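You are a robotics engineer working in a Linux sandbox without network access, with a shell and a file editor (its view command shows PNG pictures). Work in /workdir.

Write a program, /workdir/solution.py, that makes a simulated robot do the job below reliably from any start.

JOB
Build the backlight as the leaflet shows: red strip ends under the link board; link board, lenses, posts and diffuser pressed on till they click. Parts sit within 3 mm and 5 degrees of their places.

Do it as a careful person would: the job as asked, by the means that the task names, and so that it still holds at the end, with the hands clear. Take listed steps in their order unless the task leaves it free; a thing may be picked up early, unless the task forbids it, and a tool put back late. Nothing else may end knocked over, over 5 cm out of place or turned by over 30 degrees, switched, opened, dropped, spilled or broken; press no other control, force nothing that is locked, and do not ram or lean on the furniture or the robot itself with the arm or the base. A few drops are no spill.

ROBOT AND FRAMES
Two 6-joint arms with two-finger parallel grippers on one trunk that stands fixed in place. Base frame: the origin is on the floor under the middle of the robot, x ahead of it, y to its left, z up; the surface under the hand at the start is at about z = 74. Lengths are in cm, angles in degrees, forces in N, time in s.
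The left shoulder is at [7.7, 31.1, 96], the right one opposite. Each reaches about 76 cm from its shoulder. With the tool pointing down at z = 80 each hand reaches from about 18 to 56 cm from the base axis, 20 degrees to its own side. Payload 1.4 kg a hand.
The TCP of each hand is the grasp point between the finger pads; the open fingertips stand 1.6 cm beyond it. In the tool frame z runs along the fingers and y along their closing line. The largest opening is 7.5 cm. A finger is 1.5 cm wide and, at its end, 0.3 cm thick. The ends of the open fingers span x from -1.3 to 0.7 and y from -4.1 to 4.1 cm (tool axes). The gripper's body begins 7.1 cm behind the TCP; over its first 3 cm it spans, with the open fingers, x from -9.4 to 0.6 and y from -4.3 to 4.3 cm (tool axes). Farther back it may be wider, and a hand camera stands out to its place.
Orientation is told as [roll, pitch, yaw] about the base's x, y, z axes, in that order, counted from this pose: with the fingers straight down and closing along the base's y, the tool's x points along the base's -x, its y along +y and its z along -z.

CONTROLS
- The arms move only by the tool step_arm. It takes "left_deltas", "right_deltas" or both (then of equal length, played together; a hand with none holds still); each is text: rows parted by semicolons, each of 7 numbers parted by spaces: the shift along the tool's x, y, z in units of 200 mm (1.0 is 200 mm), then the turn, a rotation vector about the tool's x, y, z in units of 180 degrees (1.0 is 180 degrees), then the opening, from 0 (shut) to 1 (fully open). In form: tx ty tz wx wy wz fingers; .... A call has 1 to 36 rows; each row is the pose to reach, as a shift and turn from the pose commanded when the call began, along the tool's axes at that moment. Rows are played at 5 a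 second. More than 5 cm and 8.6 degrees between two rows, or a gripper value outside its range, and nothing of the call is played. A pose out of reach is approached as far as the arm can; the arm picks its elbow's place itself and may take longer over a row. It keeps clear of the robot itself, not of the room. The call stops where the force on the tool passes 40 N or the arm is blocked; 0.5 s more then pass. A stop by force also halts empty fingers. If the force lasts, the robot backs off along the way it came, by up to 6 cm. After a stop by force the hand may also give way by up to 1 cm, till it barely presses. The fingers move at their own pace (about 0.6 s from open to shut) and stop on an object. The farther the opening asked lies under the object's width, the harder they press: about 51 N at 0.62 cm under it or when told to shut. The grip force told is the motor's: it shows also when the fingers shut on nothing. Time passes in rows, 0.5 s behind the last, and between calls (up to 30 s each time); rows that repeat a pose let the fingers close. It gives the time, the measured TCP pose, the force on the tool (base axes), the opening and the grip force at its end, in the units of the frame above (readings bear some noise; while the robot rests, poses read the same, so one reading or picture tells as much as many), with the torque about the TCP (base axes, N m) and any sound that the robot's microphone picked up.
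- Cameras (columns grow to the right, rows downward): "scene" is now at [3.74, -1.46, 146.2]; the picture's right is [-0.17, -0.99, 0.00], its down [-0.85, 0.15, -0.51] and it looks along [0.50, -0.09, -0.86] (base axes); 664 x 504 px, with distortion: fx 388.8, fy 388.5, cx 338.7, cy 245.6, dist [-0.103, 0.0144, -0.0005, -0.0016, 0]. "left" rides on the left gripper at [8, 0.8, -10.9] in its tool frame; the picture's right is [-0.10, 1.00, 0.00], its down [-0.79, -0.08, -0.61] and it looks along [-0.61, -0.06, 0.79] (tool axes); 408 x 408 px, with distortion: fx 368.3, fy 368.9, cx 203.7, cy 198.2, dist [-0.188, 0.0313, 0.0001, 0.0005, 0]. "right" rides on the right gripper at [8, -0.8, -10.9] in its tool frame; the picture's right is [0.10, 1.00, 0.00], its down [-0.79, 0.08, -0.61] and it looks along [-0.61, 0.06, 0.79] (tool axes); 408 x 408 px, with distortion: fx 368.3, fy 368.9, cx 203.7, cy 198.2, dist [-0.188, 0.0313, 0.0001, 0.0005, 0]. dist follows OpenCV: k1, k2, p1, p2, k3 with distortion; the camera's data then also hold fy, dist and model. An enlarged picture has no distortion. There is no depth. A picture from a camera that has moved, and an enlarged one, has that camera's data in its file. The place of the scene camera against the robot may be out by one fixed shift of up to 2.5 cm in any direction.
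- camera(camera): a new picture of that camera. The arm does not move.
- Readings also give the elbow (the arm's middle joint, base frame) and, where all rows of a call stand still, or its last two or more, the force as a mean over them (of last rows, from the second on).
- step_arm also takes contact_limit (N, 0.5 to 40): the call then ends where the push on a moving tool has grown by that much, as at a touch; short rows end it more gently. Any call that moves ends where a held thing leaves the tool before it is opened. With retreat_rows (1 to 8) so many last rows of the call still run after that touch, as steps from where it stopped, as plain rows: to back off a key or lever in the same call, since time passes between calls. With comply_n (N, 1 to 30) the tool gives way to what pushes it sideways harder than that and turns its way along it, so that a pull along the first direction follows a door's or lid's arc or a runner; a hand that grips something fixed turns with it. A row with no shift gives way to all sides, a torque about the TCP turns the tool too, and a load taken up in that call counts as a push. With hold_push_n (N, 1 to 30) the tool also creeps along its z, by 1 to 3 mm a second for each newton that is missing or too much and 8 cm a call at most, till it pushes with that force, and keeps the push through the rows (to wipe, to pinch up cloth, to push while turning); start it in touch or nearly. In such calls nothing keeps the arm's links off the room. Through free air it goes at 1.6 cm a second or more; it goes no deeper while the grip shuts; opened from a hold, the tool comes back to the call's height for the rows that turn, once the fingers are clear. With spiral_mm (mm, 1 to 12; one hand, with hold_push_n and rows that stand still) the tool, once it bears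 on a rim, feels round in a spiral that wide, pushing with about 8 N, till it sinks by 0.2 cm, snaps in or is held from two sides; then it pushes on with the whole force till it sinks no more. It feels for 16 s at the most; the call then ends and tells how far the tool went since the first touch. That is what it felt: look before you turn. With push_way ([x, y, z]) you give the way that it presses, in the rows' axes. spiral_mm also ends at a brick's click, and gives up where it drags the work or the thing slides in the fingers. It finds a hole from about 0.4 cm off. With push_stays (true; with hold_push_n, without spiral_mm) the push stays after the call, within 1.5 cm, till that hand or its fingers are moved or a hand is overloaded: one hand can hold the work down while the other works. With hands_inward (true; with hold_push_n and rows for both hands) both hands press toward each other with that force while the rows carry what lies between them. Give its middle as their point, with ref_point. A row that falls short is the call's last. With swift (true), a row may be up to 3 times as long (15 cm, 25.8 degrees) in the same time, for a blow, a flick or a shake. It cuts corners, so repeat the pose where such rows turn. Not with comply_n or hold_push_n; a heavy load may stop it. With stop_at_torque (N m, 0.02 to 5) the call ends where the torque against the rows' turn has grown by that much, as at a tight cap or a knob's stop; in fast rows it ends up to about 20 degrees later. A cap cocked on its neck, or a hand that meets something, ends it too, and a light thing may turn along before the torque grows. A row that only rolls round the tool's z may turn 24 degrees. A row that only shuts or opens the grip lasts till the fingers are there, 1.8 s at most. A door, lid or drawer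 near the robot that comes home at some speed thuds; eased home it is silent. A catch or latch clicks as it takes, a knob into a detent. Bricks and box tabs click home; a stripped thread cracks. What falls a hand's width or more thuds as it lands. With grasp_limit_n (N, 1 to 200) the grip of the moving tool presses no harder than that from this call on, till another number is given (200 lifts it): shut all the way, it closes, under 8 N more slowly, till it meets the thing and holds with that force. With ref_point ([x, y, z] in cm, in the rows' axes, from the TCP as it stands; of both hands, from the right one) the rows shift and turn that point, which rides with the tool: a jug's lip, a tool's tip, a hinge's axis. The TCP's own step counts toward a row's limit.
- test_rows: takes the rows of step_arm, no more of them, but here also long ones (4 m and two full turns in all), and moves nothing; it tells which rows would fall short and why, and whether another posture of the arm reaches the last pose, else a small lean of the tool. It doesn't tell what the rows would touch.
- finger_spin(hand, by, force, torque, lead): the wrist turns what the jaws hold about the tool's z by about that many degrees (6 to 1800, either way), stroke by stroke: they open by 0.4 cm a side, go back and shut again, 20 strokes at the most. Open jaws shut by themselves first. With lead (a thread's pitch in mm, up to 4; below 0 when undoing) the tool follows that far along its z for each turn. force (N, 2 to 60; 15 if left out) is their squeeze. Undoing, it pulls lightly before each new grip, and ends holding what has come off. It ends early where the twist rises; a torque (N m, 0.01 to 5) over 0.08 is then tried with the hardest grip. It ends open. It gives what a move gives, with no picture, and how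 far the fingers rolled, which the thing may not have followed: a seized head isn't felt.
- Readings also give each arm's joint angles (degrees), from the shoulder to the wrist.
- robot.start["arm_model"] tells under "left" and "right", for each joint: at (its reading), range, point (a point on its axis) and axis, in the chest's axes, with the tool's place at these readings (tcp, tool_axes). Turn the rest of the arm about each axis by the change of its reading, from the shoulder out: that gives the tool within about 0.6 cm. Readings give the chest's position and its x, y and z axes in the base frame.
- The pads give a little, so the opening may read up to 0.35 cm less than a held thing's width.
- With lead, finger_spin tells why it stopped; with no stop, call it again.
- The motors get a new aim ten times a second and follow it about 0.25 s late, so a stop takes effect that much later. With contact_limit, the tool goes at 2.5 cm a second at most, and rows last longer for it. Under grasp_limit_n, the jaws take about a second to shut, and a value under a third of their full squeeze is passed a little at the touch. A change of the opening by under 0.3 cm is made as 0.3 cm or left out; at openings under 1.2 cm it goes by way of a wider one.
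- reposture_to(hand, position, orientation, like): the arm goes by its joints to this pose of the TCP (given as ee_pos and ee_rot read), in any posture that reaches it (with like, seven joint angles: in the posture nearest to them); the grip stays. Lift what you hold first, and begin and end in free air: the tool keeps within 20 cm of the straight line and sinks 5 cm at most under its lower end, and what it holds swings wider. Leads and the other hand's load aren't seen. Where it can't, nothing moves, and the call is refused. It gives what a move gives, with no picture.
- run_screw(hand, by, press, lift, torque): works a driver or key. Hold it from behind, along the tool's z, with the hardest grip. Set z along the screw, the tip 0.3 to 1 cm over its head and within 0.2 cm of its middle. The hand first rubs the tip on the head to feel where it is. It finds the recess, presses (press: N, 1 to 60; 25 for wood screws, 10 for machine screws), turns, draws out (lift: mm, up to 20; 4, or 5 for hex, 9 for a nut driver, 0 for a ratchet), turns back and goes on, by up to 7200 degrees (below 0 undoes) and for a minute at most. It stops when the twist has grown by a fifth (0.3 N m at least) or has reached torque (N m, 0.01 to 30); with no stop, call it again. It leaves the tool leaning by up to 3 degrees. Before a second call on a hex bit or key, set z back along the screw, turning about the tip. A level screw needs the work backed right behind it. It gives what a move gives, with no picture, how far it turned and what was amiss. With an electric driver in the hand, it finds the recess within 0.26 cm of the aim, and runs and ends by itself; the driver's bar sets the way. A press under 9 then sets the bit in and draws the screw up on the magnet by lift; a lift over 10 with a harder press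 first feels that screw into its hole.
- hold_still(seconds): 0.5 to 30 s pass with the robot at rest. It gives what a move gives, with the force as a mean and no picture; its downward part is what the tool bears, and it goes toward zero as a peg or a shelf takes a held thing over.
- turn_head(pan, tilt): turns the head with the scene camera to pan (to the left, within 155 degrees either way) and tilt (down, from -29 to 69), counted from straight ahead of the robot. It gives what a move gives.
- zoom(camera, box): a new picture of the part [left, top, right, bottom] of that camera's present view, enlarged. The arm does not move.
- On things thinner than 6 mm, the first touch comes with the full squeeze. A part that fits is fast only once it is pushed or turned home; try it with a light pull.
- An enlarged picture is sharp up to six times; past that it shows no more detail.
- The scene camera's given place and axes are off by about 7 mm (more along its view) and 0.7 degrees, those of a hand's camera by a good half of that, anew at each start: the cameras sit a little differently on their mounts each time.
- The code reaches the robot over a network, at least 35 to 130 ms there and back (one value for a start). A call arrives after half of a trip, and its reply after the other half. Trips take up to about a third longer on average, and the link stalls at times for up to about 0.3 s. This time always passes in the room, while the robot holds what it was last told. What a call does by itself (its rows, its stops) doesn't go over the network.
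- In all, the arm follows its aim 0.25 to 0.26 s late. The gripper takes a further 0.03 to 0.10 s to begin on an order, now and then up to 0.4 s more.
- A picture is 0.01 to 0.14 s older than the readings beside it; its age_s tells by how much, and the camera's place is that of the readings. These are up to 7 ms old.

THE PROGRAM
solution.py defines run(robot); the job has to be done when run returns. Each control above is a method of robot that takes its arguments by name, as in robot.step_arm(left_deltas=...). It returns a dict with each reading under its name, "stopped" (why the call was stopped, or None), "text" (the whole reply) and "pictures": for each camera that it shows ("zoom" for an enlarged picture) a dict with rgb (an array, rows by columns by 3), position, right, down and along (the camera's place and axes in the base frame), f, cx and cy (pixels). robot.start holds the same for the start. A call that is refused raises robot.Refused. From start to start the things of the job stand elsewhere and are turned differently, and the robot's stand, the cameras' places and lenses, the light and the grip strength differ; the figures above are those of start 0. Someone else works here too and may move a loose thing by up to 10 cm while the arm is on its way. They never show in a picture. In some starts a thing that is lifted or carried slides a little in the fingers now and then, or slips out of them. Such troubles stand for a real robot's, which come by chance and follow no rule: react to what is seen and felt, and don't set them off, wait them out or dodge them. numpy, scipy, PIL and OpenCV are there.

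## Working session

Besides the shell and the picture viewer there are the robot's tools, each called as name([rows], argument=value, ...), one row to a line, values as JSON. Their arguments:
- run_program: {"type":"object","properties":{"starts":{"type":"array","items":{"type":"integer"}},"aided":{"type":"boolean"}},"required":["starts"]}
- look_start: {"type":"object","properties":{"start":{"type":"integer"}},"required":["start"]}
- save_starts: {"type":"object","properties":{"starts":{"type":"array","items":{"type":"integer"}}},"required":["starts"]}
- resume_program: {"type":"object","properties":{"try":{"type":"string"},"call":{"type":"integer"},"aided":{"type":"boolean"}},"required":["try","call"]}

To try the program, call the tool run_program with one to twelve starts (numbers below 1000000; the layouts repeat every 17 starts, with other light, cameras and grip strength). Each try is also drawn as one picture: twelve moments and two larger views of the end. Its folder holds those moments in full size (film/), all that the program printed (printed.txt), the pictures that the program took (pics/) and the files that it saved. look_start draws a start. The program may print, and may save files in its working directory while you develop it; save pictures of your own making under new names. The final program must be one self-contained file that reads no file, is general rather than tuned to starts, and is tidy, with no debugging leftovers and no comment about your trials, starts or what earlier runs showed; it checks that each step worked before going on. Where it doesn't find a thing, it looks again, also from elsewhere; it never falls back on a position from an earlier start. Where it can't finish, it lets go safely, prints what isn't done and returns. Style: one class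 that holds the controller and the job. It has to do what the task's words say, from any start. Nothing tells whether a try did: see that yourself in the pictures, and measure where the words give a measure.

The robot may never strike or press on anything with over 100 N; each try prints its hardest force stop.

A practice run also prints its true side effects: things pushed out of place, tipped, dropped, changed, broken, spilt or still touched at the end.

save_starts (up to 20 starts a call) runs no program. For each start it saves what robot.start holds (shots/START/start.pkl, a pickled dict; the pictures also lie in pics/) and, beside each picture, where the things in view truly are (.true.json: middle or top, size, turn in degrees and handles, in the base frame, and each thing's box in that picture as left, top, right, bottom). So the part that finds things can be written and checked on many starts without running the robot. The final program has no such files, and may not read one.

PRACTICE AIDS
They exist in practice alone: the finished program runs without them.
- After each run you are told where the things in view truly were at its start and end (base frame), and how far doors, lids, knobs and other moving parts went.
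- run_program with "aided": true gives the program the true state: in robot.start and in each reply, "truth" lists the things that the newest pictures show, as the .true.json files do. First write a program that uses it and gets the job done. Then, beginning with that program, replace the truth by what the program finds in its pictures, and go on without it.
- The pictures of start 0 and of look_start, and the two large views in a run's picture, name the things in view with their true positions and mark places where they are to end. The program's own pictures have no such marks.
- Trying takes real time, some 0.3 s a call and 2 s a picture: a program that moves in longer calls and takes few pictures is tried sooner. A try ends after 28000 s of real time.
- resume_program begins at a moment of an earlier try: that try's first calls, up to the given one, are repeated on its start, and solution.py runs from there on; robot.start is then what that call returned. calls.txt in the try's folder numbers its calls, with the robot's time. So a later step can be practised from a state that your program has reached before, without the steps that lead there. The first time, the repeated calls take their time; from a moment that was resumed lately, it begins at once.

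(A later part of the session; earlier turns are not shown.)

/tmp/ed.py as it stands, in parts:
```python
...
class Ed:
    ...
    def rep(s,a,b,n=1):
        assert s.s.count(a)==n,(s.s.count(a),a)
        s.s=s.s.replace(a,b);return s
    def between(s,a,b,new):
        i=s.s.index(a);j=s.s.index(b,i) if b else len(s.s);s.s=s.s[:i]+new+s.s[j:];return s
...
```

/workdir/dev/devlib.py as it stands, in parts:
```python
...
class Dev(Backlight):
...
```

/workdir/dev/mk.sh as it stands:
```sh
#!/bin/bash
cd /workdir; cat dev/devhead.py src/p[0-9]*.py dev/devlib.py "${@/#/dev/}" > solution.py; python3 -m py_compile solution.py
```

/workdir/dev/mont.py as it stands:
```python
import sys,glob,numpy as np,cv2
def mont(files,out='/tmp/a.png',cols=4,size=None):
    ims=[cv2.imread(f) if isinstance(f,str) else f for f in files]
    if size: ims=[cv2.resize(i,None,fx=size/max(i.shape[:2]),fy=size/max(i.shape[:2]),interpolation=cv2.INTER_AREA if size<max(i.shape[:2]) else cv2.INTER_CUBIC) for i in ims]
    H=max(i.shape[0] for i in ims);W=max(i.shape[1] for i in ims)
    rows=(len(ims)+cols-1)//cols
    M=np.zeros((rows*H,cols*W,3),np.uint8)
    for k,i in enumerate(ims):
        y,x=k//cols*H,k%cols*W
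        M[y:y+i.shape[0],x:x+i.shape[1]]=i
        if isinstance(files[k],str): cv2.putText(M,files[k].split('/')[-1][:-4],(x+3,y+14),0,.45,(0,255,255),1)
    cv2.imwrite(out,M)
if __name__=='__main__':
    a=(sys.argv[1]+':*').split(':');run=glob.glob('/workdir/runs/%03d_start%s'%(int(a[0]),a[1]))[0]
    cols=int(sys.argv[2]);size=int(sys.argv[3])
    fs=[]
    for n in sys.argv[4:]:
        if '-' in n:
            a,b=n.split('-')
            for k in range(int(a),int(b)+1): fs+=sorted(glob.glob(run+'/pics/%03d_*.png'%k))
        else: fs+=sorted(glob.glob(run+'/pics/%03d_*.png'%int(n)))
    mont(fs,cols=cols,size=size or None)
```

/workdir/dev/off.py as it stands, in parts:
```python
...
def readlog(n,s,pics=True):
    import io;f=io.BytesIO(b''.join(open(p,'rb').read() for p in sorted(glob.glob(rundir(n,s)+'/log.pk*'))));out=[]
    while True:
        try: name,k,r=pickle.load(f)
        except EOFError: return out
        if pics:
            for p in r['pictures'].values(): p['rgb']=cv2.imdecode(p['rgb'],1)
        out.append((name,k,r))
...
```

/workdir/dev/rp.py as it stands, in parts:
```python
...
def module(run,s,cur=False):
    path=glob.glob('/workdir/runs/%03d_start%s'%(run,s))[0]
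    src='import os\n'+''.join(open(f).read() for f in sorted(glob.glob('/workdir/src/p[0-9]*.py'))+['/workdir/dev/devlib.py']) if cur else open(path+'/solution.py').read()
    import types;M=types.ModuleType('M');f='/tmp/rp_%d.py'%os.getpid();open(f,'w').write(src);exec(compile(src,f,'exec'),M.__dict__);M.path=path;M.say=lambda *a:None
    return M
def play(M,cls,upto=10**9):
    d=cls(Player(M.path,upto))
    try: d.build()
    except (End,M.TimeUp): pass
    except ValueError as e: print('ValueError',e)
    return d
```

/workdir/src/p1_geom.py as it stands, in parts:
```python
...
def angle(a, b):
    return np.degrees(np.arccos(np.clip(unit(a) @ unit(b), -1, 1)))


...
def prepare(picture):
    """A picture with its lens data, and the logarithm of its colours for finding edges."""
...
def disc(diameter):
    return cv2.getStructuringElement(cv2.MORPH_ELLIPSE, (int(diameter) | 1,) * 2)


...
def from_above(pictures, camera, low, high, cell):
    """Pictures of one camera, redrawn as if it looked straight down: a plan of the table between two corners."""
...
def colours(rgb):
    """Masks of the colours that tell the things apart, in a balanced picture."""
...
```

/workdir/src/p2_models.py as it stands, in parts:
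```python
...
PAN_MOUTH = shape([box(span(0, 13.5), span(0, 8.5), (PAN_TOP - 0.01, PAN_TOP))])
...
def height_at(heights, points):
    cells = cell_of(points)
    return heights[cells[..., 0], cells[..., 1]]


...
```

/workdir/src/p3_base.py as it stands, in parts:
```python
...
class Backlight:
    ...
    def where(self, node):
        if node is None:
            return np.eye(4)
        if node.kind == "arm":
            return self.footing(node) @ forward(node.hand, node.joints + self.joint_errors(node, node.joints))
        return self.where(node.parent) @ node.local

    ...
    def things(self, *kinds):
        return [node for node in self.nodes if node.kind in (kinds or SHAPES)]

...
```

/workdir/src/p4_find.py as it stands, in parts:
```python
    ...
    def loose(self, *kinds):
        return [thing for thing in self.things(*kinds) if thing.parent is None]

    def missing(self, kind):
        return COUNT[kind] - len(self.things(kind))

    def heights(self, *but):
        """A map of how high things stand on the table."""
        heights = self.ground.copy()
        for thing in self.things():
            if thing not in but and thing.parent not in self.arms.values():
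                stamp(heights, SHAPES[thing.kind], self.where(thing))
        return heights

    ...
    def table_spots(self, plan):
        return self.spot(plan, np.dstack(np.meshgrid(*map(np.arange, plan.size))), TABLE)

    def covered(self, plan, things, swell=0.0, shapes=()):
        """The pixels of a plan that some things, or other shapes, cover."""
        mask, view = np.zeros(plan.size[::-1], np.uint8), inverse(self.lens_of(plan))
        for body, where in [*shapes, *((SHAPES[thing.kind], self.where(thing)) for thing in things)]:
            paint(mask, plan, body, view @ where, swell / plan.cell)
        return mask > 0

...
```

View /tmp/a.png

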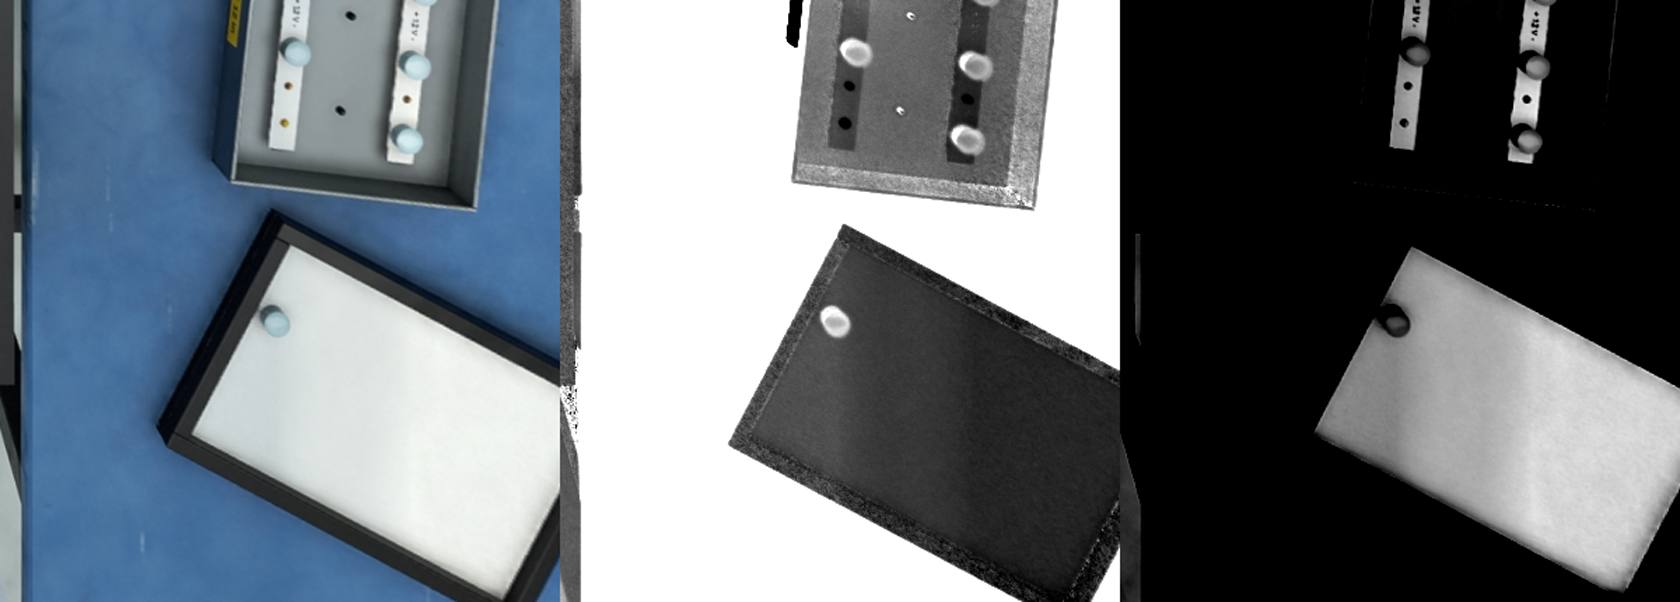

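```bash
cd /workdir/dev; export PYTHONPATH=$PYTHONPATH:.; cat rp.py | head -60; cat d3.py; cat > w2.py <<'E'
from off import *
import pickle
# colour of posts and lenses in a scene zoom
L=readlog(25,19)
tiles=[prepare(L[i][2]['pictures']['zoom']) for i in range(28,34)]
plan=from_above(tiles,tiles[0].told,(14,-78),(84,66),0.1)
im=np.clip(plan.rgb,0,255).astype(np.uint8)
cv2.imwrite('/tmp/a.png',np.rot90(im[...,::-1]).copy())
E
python3 w2.py
```

```text
"""replay of a recorded run with the code it was run with (or with the present src: cur=True)"""
import os,sys,glob,pickle
os.environ['OFFLINE']='1';os.environ['OPENBLAS_NUM_THREADS']='1'
import numpy as np,cv2
from mont import mont
class End(Exception): pass
class Player:
    Refused=KeyError
    def __init__(s,path,upto=10**9): import io;s.f=io.BytesIO(b''.join(open(p,'rb').read() for p in sorted(glob.glob(path+'/log.pk*'))));s.n=0;s.truth=[];s.upto=upto;s.start=s.next()[2];s.off=0
    def next(s):
        try: name,k,r=pickle.load(s.f)
        except EOFError: raise End()
        for p in r['pictures'].values(): p['rgb']=cv2.imdecode(p['rgb'],1)
        return name,k,r
    def __getattr__(s,name):
        def call(**k):
            if s.n>=s.upto: raise End()
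            n,kk,r=s.next();s.n+=1
            if n!=name: print('DIVERGED at',s.n,n,name);raise End()
            if r.get('pictures'):
                T=r.get('truth',[]);s.truth=T['things'] if isinstance(T,dict) else T
            return r
        return call
def module(run,s,cur=False):
    path=glob.glob('/workdir/runs/%03d_start%s'%(run,s))[0]
    src='import os\n'+''.join(open(f).read() for f in sorted(glob.glob('/workdir/src/p[0-9]*.py'))+['/workdir/dev/devlib.py']) if cur else open(path+'/solution.py').read()
    import types;M=types.ModuleType('M');f='/tmp/rp_%d.py'%os.getpid();open(f,'w').write(src);exec(compile(src,f,'exec'),M.__dict__);M.path=path;M.say=lambda *a:None
    return M
def play(M,cls,upto=10**9):
    d=cls(Player(M.path,upto))
    try: d.build()
    except (End,M.TimeUp): pass
    except ValueError as e: print('ValueError',e)
    return d
from off import *
class Replay:
    """feeds stored tiles to survey()"""
    Refused=KeyError
    def __init__(s,start,tiles): s.start=start;s.tiles=list(tiles);s.k=0
    def zoom(s,**k): s.k+=1;return {'pictures':{'zoom':s.tiles[(s.k-1)%len(s.tiles)]}}
def load(run,s):
    if run==8:
        L=pickle.load(open(rundir(8,s)+'/log.pkl','rb'));L=[('start',{},L[0])]+L[1];i=[k for k,e in enumerate(L) if e[0]=='camera'][0];Z_=L[i+1:i+6]
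    else:
        L=readlog(run,s);i=[k for k,e in enumerate(L) if e[0]=='zoom' and e[1].get('camera')=='scene'][0]-1;Z_=L[i+1:i+7]
    T={}
    for e in L[i:i+7]:
        for t in truth(e[2]): T[(t['name'],tuple(t['centre']))]=t
    last=[e[2] for e in L[:i+1] if 'left_ee_pos' in e[2]][-1]
    st=L[0][2] if L[0][0]=='start' else pickle.load(open('/workdir/shots/%d/start.pkl'%(s%17),'rb'))
    d=Backlight(Replay(st,[e[2]['pictures']['zoom'] for e in Z_]));d.reply=last;d.park=lambda a:None
    for h,a in d.arms.items(): a.joints=solve_joints(h,d.read_tool(h))
    return d,list(T.values())
def check(d,T):
    T=[t for t in T if t['name'] in NAMES];pan=[t for t in T if 'pan' in t['name']][0]
    M=true_pose(pan)@inverse(d.where(d.pan));used=set();o=[]
    for n in d.things(*NAMES.values()):
        W=M@d.where(n);c=SHAPES[n.kind].corners;mid=carry(W,(c.min(0)+c.max(0))/2)
        k=int(np.argmin([norm(mid-t['centre'])+9*(NAMES[t['name']]!=n.kind) for t in T]));t=T[k];e=mid-t['centre'];tilt=angle(W[:3,2],Z);used.add(k)
        ax=angle(W[:3,2],true_pose(t)[:3,2]) if t['tilt'] in(0,90) and n.kind!='board' else abs(tilt-t['tilt'])
        if n.kind=='pan': continue
        if norm(e)>.6 or ax>5 or abs(e[2])>.15: o.append('%s %s err %s tilt %.0f/%d ax %.0f'%(n.kind,t['centre'],e,tilt,t['tilt'],ax))
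    o+=['MISSING %s %s'%(t['name'],t['centre']) for k,t in enumerate(T) if k not in used]
    print('   ',{k:d.missing(k) for k in COUNT if d.missing(k)},'\n     '.join(o))
if __name__=='__main__':
  for a in sys.argv[2:]:
    run_,ss=a.split(':')
    for s in map(int,ss.split(',')):
        d,T=load(int(run_),s)
        if sys.argv[1]=='v': d.log=lambda *a:print('     ',*map(fmt,a))
        t0=time.time();d.survey();print(s,'%.1fs'%(time.time()-t0));check(d,T)
```

View /tmp/a.png

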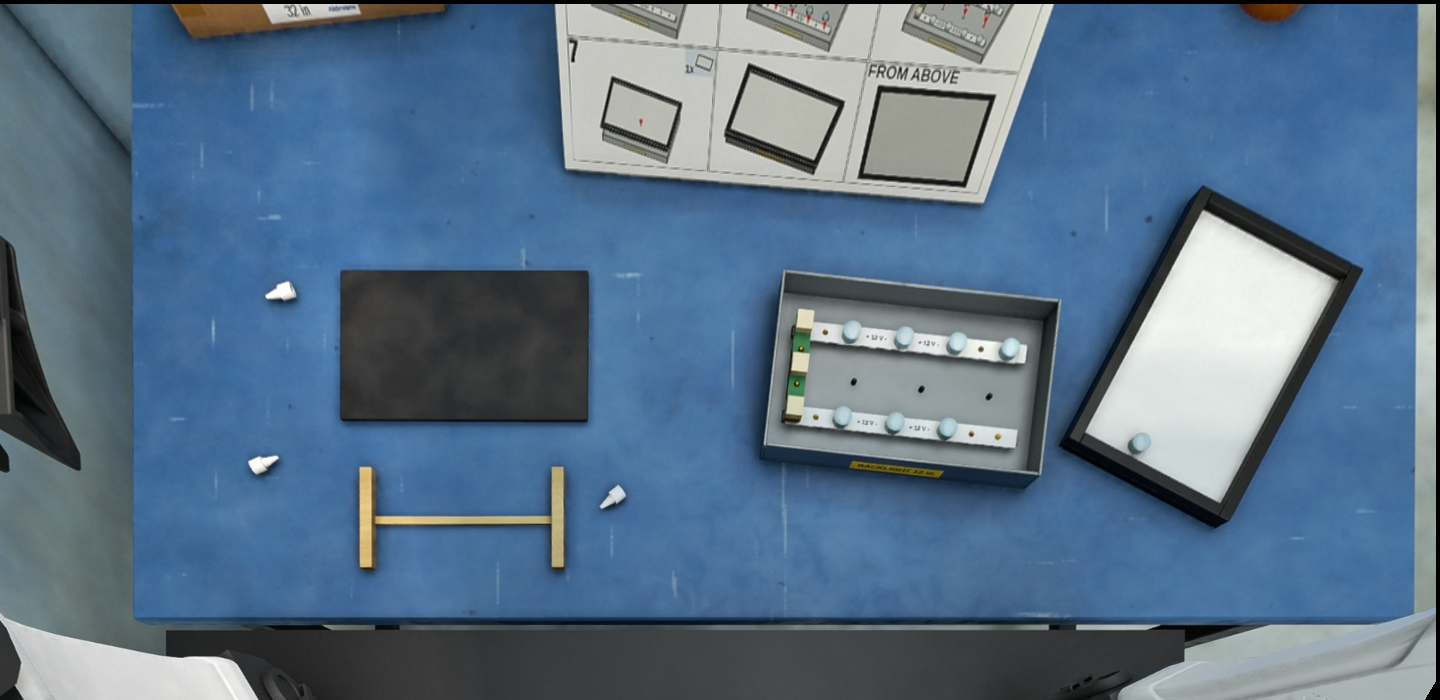

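```bash
cd /workdir/dev; export PYTHONPATH=$PYTHONPATH:.; cat > /tmp/e.py <<'E'
from ed import Ed
with Ed('p4') as e:
    e.between('''    def find_small(self, plan):''','''        heights = cv2.morphologyEx(self.heights(*self.things("lens", "post"))''','''    def pale_spots(self, plan):
        """The pixels of a plan that may show a lens or a post which is not on the list."""
        red, _, blue = cv2.split(cv2.GaussianBlur(plan.rgb, (0, 0), 0.08 / plan.cell))
        free = plan.seen & (red > 115) & ~self.covered(plan, self.things("board", "lens", "post") + self.loose("strip"), 0.2)
        square = np.ones((int(2.6 / plan.cell) | 1,) * 2, np.uint8)
        pale = cv2.morphologyEx(red, cv2.MORPH_TOPHAT, square) > 45
        strips, sheet = (self.covered(plan, self.things(kind), 0.2) for kind in ("strip", "diffuser"))
        floor = self.covered(plan, (), 0, [(PAN_MOUTH, self.where(self.pan))]) & plan.seen & ~strips
        if floor.any():
            pale[floor] = blue[floor] > 1.13 * np.percentile(blue[floor], 65)
        for white in (strips & free, sheet & free):    # on a white part a lens shows by its tint, a post by its shade
            tint = (blue / (red + 1))[white]
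            pale[white] = tint > 1.05 * np.median(tint) if white.any() else False
        if self.oriented and self.missing("post") > 0:
            pale |= sheet & (cv2.morphologyEx(red, cv2.MORPH_BLACKHAT, square) > 14)
        pale &= free & colours(plan.rgb)["plain"] & ~height_at(self.beyond, self.table_spots(plan))
        pale = cv2.morphologyEx(pale.astype(np.uint8), cv2.MORPH_OPEN, disc(0.3 / plan.cell))
        return cv2.morphologyEx(pale, cv2.MORPH_CLOSE, disc(1 / plan.cell))

    def find_small(self, plan):
        """Looks for lenses and posts among the pale blots of a plan."""
        pale, scale = self.pale_spots(plan), 1 / plan.cell
''')
E
cat ed.py; python3 /tmp/e.py; sed -n '/def pale_spots/,/def chart/p' ../src/p4_find.py
```

```text
import sys
class Ed:
    def __init__(s,p): s.p='/workdir/src/'+[f for f in __import__('os').listdir('/workdir/src') if f.startswith(p)][0];s.s=open(s.p).read()
    def rep(s,a,b,n=1):
        assert s.s.count(a)==n,(s.s.count(a),a)
        s.s=s.s.replace(a,b);return s
    def between(s,a,b,new):
        i=s.s.index(a);j=s.s.index(b,i) if b else len(s.s);s.s=s.s[:i]+new+s.s[j:];return s
    def __enter__(s): return s
    def __exit__(s,t,*a):
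        if t is None: open(s.p,'w').write(s.s)
    def pale_spots(self, plan):
        """The pixels of a plan that may show a lens or a post which is not on the list."""
        red, _, blue = cv2.split(cv2.GaussianBlur(plan.rgb, (0, 0), 0.08 / plan.cell))
        free = plan.seen & (red > 115) & ~self.covered(plan, self.things("board", "lens", "post") + self.loose("strip"), 0.2)
        square = np.ones((int(2.6 / plan.cell) | 1,) * 2, np.uint8)
        pale = cv2.morphologyEx(red, cv2.MORPH_TOPHAT, square) > 45
        strips, sheet = (self.covered(plan, self.things(kind), 0.2) for kind in ("strip", "diffuser"))
        floor = self.covered(plan, (), 0, [(PAN_MOUTH, self.where(self.pan))]) & plan.seen & ~strips
        if floor.any():
            pale[floor] = blue[floor] > 1.13 * np.percentile(blue[floor], 65)
        for white in (strips & free, sheet & free):    # on a white part a lens shows by its tint, a post by its shade
            tint = (blue / (red + 1))[white]
            pale[white] = tint > 1.05 * np.median(tint) if white.any() else False
        if self.oriented and self.missing("post") > 0:
            pale |= sheet & (cv2.morphologyEx(red, cv2.MORPH_BLACKHAT, square) > 14)
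        pale &= free & colours(plan.rgb)["plain"] & ~height_at(self.beyond, self.table_spots(plan))
        pale = cv2.morphologyEx(pale.astype(np.uint8), cv2.MORPH_OPEN, disc(0.3 / plan.cell))
        return cv2.morphologyEx(pale, cv2.MORPH_CLOSE, disc(1 / plan.cell))

    def find_small(self, plan):
        """Looks for lenses and posts among the pale blots of a plan."""
        pale, scale = self.pale_spots(plan), 1 / plan.cell
        heights = cv2.morphologyEx(self.heights(*self.things("lens", "post")), cv2.MORPH_OPEN, np.ones((5, 5), np.uint8))
        for _ in range(25):
            _, density, _, peak = cv2.minMaxLoc(cv2.GaussianBlur(pale.astype(np.float32), (0, 0), 0.5 * scale))
            if density < 0.55:
                break
            near = cv2.circle(np.zeros_like(pale), peak, int(2 * scale), 1, -1) & pale
            labels = cv2.connectedComponents(near)[1]
            blot = np.argwhere(labels == labels[peak[::-1]] if labels[peak[::-1]] else near)[:, ::-1]
            self.log("blot", density, len(blot) / scale ** 2)
            thing = self.adopt(plan, self.small_guesses(plan, blot, heights), 0.66) if len(blot) < 8 * scale ** 2 else None
            pale[self.covered(plan, [thing] if thing else (), 0.2)] = 0
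            cv2.circle(pale, peak, int(0.9 * scale), 0, -1)

    def chart(self, plan):
```

```bash
cd /workdir/dev; export PYTHONPATH=$PYTHONPATH:.; cat > /tmp/e.py <<'E'
from ed import Ed
with Ed('p4') as e:
    e.between('''        free = plan.seen & (red > 115) &''','''        pale = cv2.morphologyEx(pale.astype(np.uint8), cv2.MORPH_OPEN, disc(0.3''','''        free = plan.seen & ~self.covered(plan, self.things("board", "lens", "post") + self.loose("strip"), 0.2)
        square, bright = np.ones((int(2.6 / plan.cell) | 1,) * 2, np.uint8), free & (red > 115)
        pale = cv2.morphologyEx(red, cv2.MORPH_TOPHAT, square) > 45
        strips, sheet = (self.covered(plan, self.things(kind), 0.2) for kind in ("strip", "diffuser"))
        floor = self.covered(plan, (), 0, [(PAN_MOUTH, self.where(self.pan))]) & free & ~strips
        if floor.any():
            pale[floor] = blue[floor] > 1.13 * np.percentile(blue[floor], 65)
        for white in (strips & bright, sheet & bright):    # on a white part a lens shows by its tint, a post by its shade
            if white.any():
                tint = (blue / red)[white]
                pale[white] = tint > 1.05 * np.median(tint)
        if self.oriented and self.missing("post") > 0:
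            pale |= sheet & (cv2.morphologyEx(red, cv2.MORPH_BLACKHAT, square) > 14)
        pale &= bright & colours(plan.rgb)["plain"] & ~height_at(self.beyond, self.table_spots(plan))
''')
    e.rep("tint = (blue / red)[white]","tint = blue[white] / red[white]")
E
python3 /tmp/e.py; cat > w3.py <<'E'
from rp import *
M=module(25,19,cur=True)
class D(M.Dev):
    prefill=10
    def log(s,*a):
        if a[0] in('guess','blot','SURVEY moved','NOTE','pick'): print(s.robot.n,*map(M.fmt,a))
d=play(M,D,34)
for t in d.loose('lens','post'): print(t.kind,d.where(t)[:3,3],M.angle(d.where(t)[:3,2],M.Z))
E
python3 w3.py | tail -40
```

```text
27 guess lens [34.77 -50.08 76.59] 158.00 0.11
27 guess lens [34.57 -49.91 75.96] 89.97 0.15
27 guess lens [35.27 -50.79 75.94] 90.03 -0.10
27 guess post [35.89 -49.86 75.70] 90.17 0.03
27 guess post [34.17 -51.22 75.69] 89.86 0.00
27 guess post [34.32 -51.30 76.03] 108.30 0.08
27 guess post [34.84 -50.22 75.04] 0.14 0.16
27 guess post [33.81 -49.31 76.12] 60.44 0.30
27 blot 0.85 5.21
27 guess post [36.98 -50.20 75.70] 90.08 -0.00
27 guess post [37.06 -52.39 75.70] 89.93 -0.00
27 guess post [36.81 -50.97 75.04] 0.13 -0.00
27 guess lens [37.07 -51.37 75.04] 0.13 -0.00
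27 guess lens [37.09 -51.41 76.09] 179.86 -0.00
27 guess lens [36.35 -51.14 75.94] 89.89 -0.14
27 guess lens [37.46 -51.09 75.94] 90.15 -0.14
27 blot 0.72 3.64
27 guess lens [35.17 -53.61 75.04] 0.13 0.08
27 guess lens [35.19 -53.66 76.09] 179.88 0.05
27 guess lens [35.38 -52.94 75.94] 90.14 -0.08
27 guess lens [34.64 -53.77 75.94] 89.91 -0.02
27 guess lens [34.64 -53.77 75.94] 89.87 -0.08
27 guess post [35.94 -54.27 75.69] 90.05 0.22
27 guess post [34.30 -52.81 75.69] 89.97 0.26
27 guess post [34.93 -53.20 75.04] 0.14 0.11
27 blot 0.67 2.74
27 guess post [37.02 -51.89 75.70] 90.06 -0.00
27 guess post [37.36 -54.06 75.69] 89.95 -0.00
27 guess post [36.98 -52.64 75.04] 0.14 -0.00
27 guess lens [37.24 -53.05 75.04] 0.14 -0.00
27 guess lens [37.26 -53.10 76.09] 179.86 -0.00
27 guess lens [36.53 -52.88 75.94] 89.89 -0.14
27 guess lens [37.62 -52.71 75.94] 90.10 -0.14
27 SURVEY moved False {}
27 pick lens right [37.89 -46.41 74.99] 0.27 0.60 1.80 [0.02 -0.01 1.77] 0.33 False
DIVERGED at 28 zoom step_arm
lens [ 37.89 -46.41  74.99] 0.32860133518692614
post [54.85 37.85 74.65] 90.36019764166116
post [37.   42.01 74.63] 88.3786479264839
post [34.21  4.86 74.64] 92.91936312410284
```

```bash
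cd /workdir/dev; export PYTHONPATH=$PYTHONPATH:.; ls ../runs/*/log.pk* | tr '\n' ' '; python3 d3.py q 14:12,15,5,9 13:16 12:11,14,2,4,6 8:1,7,8,12,16 9:0,3,5,9,10,13,15 2>&1 | tail -70
```

```text
../runs/004_start0/log.pkl ../runs/005_start0/log.pkl ../runs/006_start0/log.pkl ../runs/008_start1/log.pkl ../runs/008_start12/log.pkl ../runs/008_start16/log.pkl ../runs/008_start7/log.pkl ../runs/008_start8/log.pkl ../runs/009_start0/log.pk ../runs/009_start10/log.pk ../runs/009_start13/log.pk ../runs/009_start15/log.pk ../runs/009_start3/log.pk ../runs/009_start5/log.pk ../runs/009_start9/log.pk ../runs/010_start0/log.pk ../runs/010_start13/log.pk ../runs/010_start15/log.pk ../runs/011_start5/log.pk ../runs/012_start0/log.pk ../runs/012_start11/log.pk ../runs/012_start14/log.pk ../runs/012_start2/log.pk ../runs/012_start4/log.pk ../runs/012_start5/log.pk ../runs/012_start6/log.pk ../runs/012_start7/log.pk ../runs/013_start16/log.pk ../runs/014_start12/log.pk ../runs/014_start15/log.pk ../runs/014_start5/log.pk ../runs/014_start9/log.pk ../runs/015_start30/log.pk ../runs/015_start33/log.pk ../runs/016_start17/log.pk ../runs/025_start19/log.pk 12 11.5s
    {} post [54.9, 43.6, 75.2] err [0.45 0.08 0.01] tilt 90/90 ax 91
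     post [53.1, 27.2, 75.2] err [0.29 0.08 0.01] tilt 90/90 ax 90
     post [56.5, 24.4, 75.2] err [ 0.21 -0.05  0.05] tilt 89/90 ax 91
15 11.3s
    {} 
5 9.8s
    {} post [36.1, 6.5, 74.6] err [-0.03  0.01 -0.21] tilt 92/90 ax 88
9 11.1s
    {} 
16 10.7s
    {'strip': 1} 
11 10.7s
    {} 
14 15.4s
    {} strip [30.2, 27.8, 75.1] err [-0.1   0.08 -0.08] tilt 10/4 ax 6
     post [40.7, 33.4, 75.2] err [-0.15  0.06  0.07] tilt 88/90 ax 66
2 11.3s
    {} strip [29.1, 30.5, 75.6] err [ 0.32  0.57 -0.04] tilt 4/6 ax 2
4 19.5s
    {'post': 1} strip [34.6, 35.7, 75.6] err [ 0.35  0.19 -0.16] tilt 4/0 ax 4
     MISSING support post [29.5, 7.5, 74.6]
6 13.5s
    {} strip [21.4, 28.3, 75.6] err [ 0.26  0.32 -0.11] tilt 0/6 ax 6
1 13.7s
    {} 
7 12.6s
    {} 
8 11.6s
    {} 
12 12.5s
    {} post [54.9, 43.6, 75.2] err [ 0.43  0.09 -0.  ] tilt 90/90 ax 92
     post [53.1, 27.2, 75.2] err [0.28 0.08 0.01] tilt 90/90 ax 90
     post [56.5, 24.4, 75.2] err [ 0.21 -0.04  0.05] tilt 89/90 ax 91
16 11.9s
    {'strip': 1} 
0 10.5s
    {} 
3 10.0s
    {} 
5 13.1s
    {} post [36.1, 6.5, 74.6] err [-0.07  0.01 -0.13] tilt 90/90 ax 88
9 11.2s
    {} 
10 12.7s
    {} 
13 9.4s
    {} 
15 9.7s
    {} 
```

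```bash
cd /workdir/dev; export PYTHONPATH=$PYTHONPATH:.; cat > w3.py <<'E'
from rp import *
M=module(25,19,cur=True)
ims=[]
class D(M.Dev):
    prefill=10
    def log(s,*a):
        if a[0] in('blot','SURVEY moved','NOTE','pick'): print(s.robot.n,*map(M.fmt,a))
    def pale_spots(s,plan):
        p=M.Dev.pale_spots(s,plan)
        red,_,blue=cv2.split(cv2.GaussianBlur(plan.rgb,(0,0),.8));t=blue/(red+1)
        sh=s.covered(plan,s.things('diffuser'))&(red>115)
        print(np.percentile(t[sh],[1,10,50,90,97,99,99.8]))
        im=np.clip(plan.rgb,0,255).astype(np.uint8)[...,::-1].copy();im[p>0]=(0,0,255);ims.append(im[700:1400,50:500]);return p
d=play(M,D,34)
for t in d.loose('lens','post'): print(t.kind,d.where(t)[:3,3],M.angle(d.where(t)[:3,2],M.Z))
cv2.imwrite('/tmp/a.png',np.hstack(ims))
E
python3 w3.py | tail -40
```

```text
[0.97 0.98 0.99 1.04 1.04 1.05 1.2 ]
7 blot 1.00 9.95
7 blot 0.97 7.54
7 blot 0.90 6.91
7 blot 0.89 4.08
7 blot 0.86 3.72
7 blot 0.83 3.44
7 blot 0.76 2.86
7 blot 0.76 4.91
7 blot 0.70 4.27
7 blot 0.58 2.21
7 blot 0.58 3.04
7 blot 0.57 1.63
7 SURVEY moved True {}
[0.96 0.98 0.99 1.04 1.04 1.05 1.2 ]
27 blot 1.00 12.57
27 blot 1.00 10.67
27 blot 0.98 8.27
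27 blot 0.96 7.01
27 blot 0.88 5.08
27 blot 0.87 5.27
27 blot 0.85 5.21
27 blot 0.72 3.64
27 blot 0.67 2.74
27 SURVEY moved False {}
27 pick lens right [37.89 -46.41 74.99] 0.27 0.60 1.80 [0.02 -0.01 1.77] 0.33 False
DIVERGED at 28 zoom step_arm
lens [ 37.89 -46.41  74.99] 0.32860133518692614
post [54.85 37.85 74.65] 90.36019764166116
post [37.   42.01 74.63] 88.3786479264839
post [34.21  4.86 74.64] 92.91936312410284
```

View /tmp/a.png

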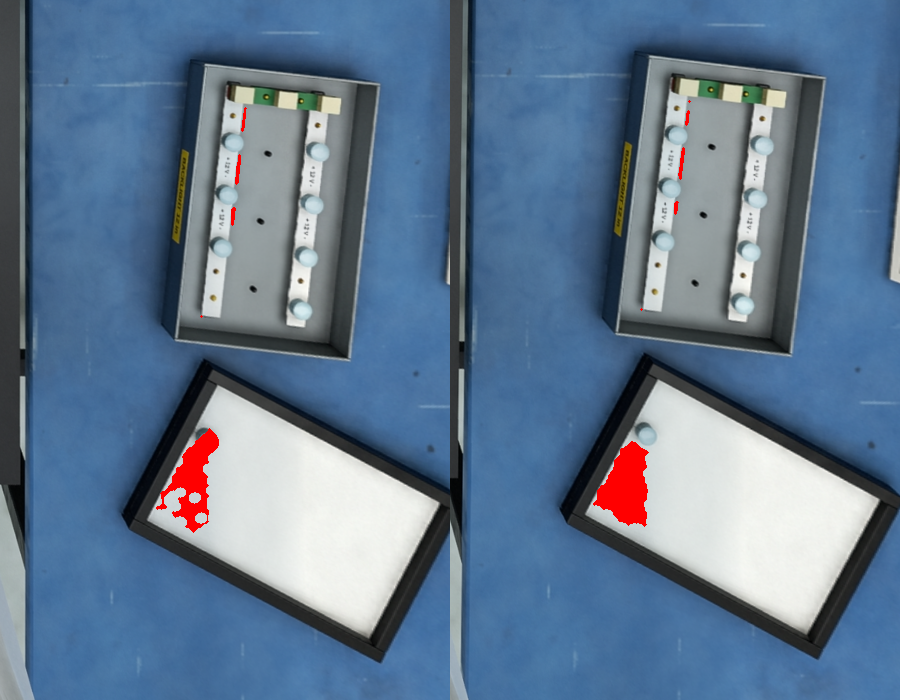

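```bash
cd /workdir/dev; export PYTHONPATH=$PYTHONPATH:.; sed -i 's/tint > 1.05 \* np.median(tint)/tint > 1.09 * np.median(tint)/' ../src/p4_find.py; python3 w3.py | tail -20; cd /workdir; bash dev/mk.sh; grep -c prefill=10 solution.py
```

```text
[0.97 0.98 0.99 1.04 1.04 1.05 1.2 ]
7 blot 0.86 3.72
7 blot 0.84 2.95
7 blot 0.83 3.44
7 blot 0.76 2.86
7 SURVEY moved True {}
[0.96 0.98 0.99 1.04 1.04 1.05 1.2 ]
27 SURVEY moved False {}
27 pick lens right [37.88 -46.41 75.00] 0.28 0.61 1.80 [0.02 -0.01 1.77] 0.53 False
DIVERGED at 28 zoom step_arm
post [54.84 37.85 74.65] 90.41949539768233
lens [ 37.88 -46.41  75.  ] 0.5317914999179638
post [37.   42.01 74.63] 88.42977228894495
post [34.21  4.86 74.64] 92.89455434606515
0
```

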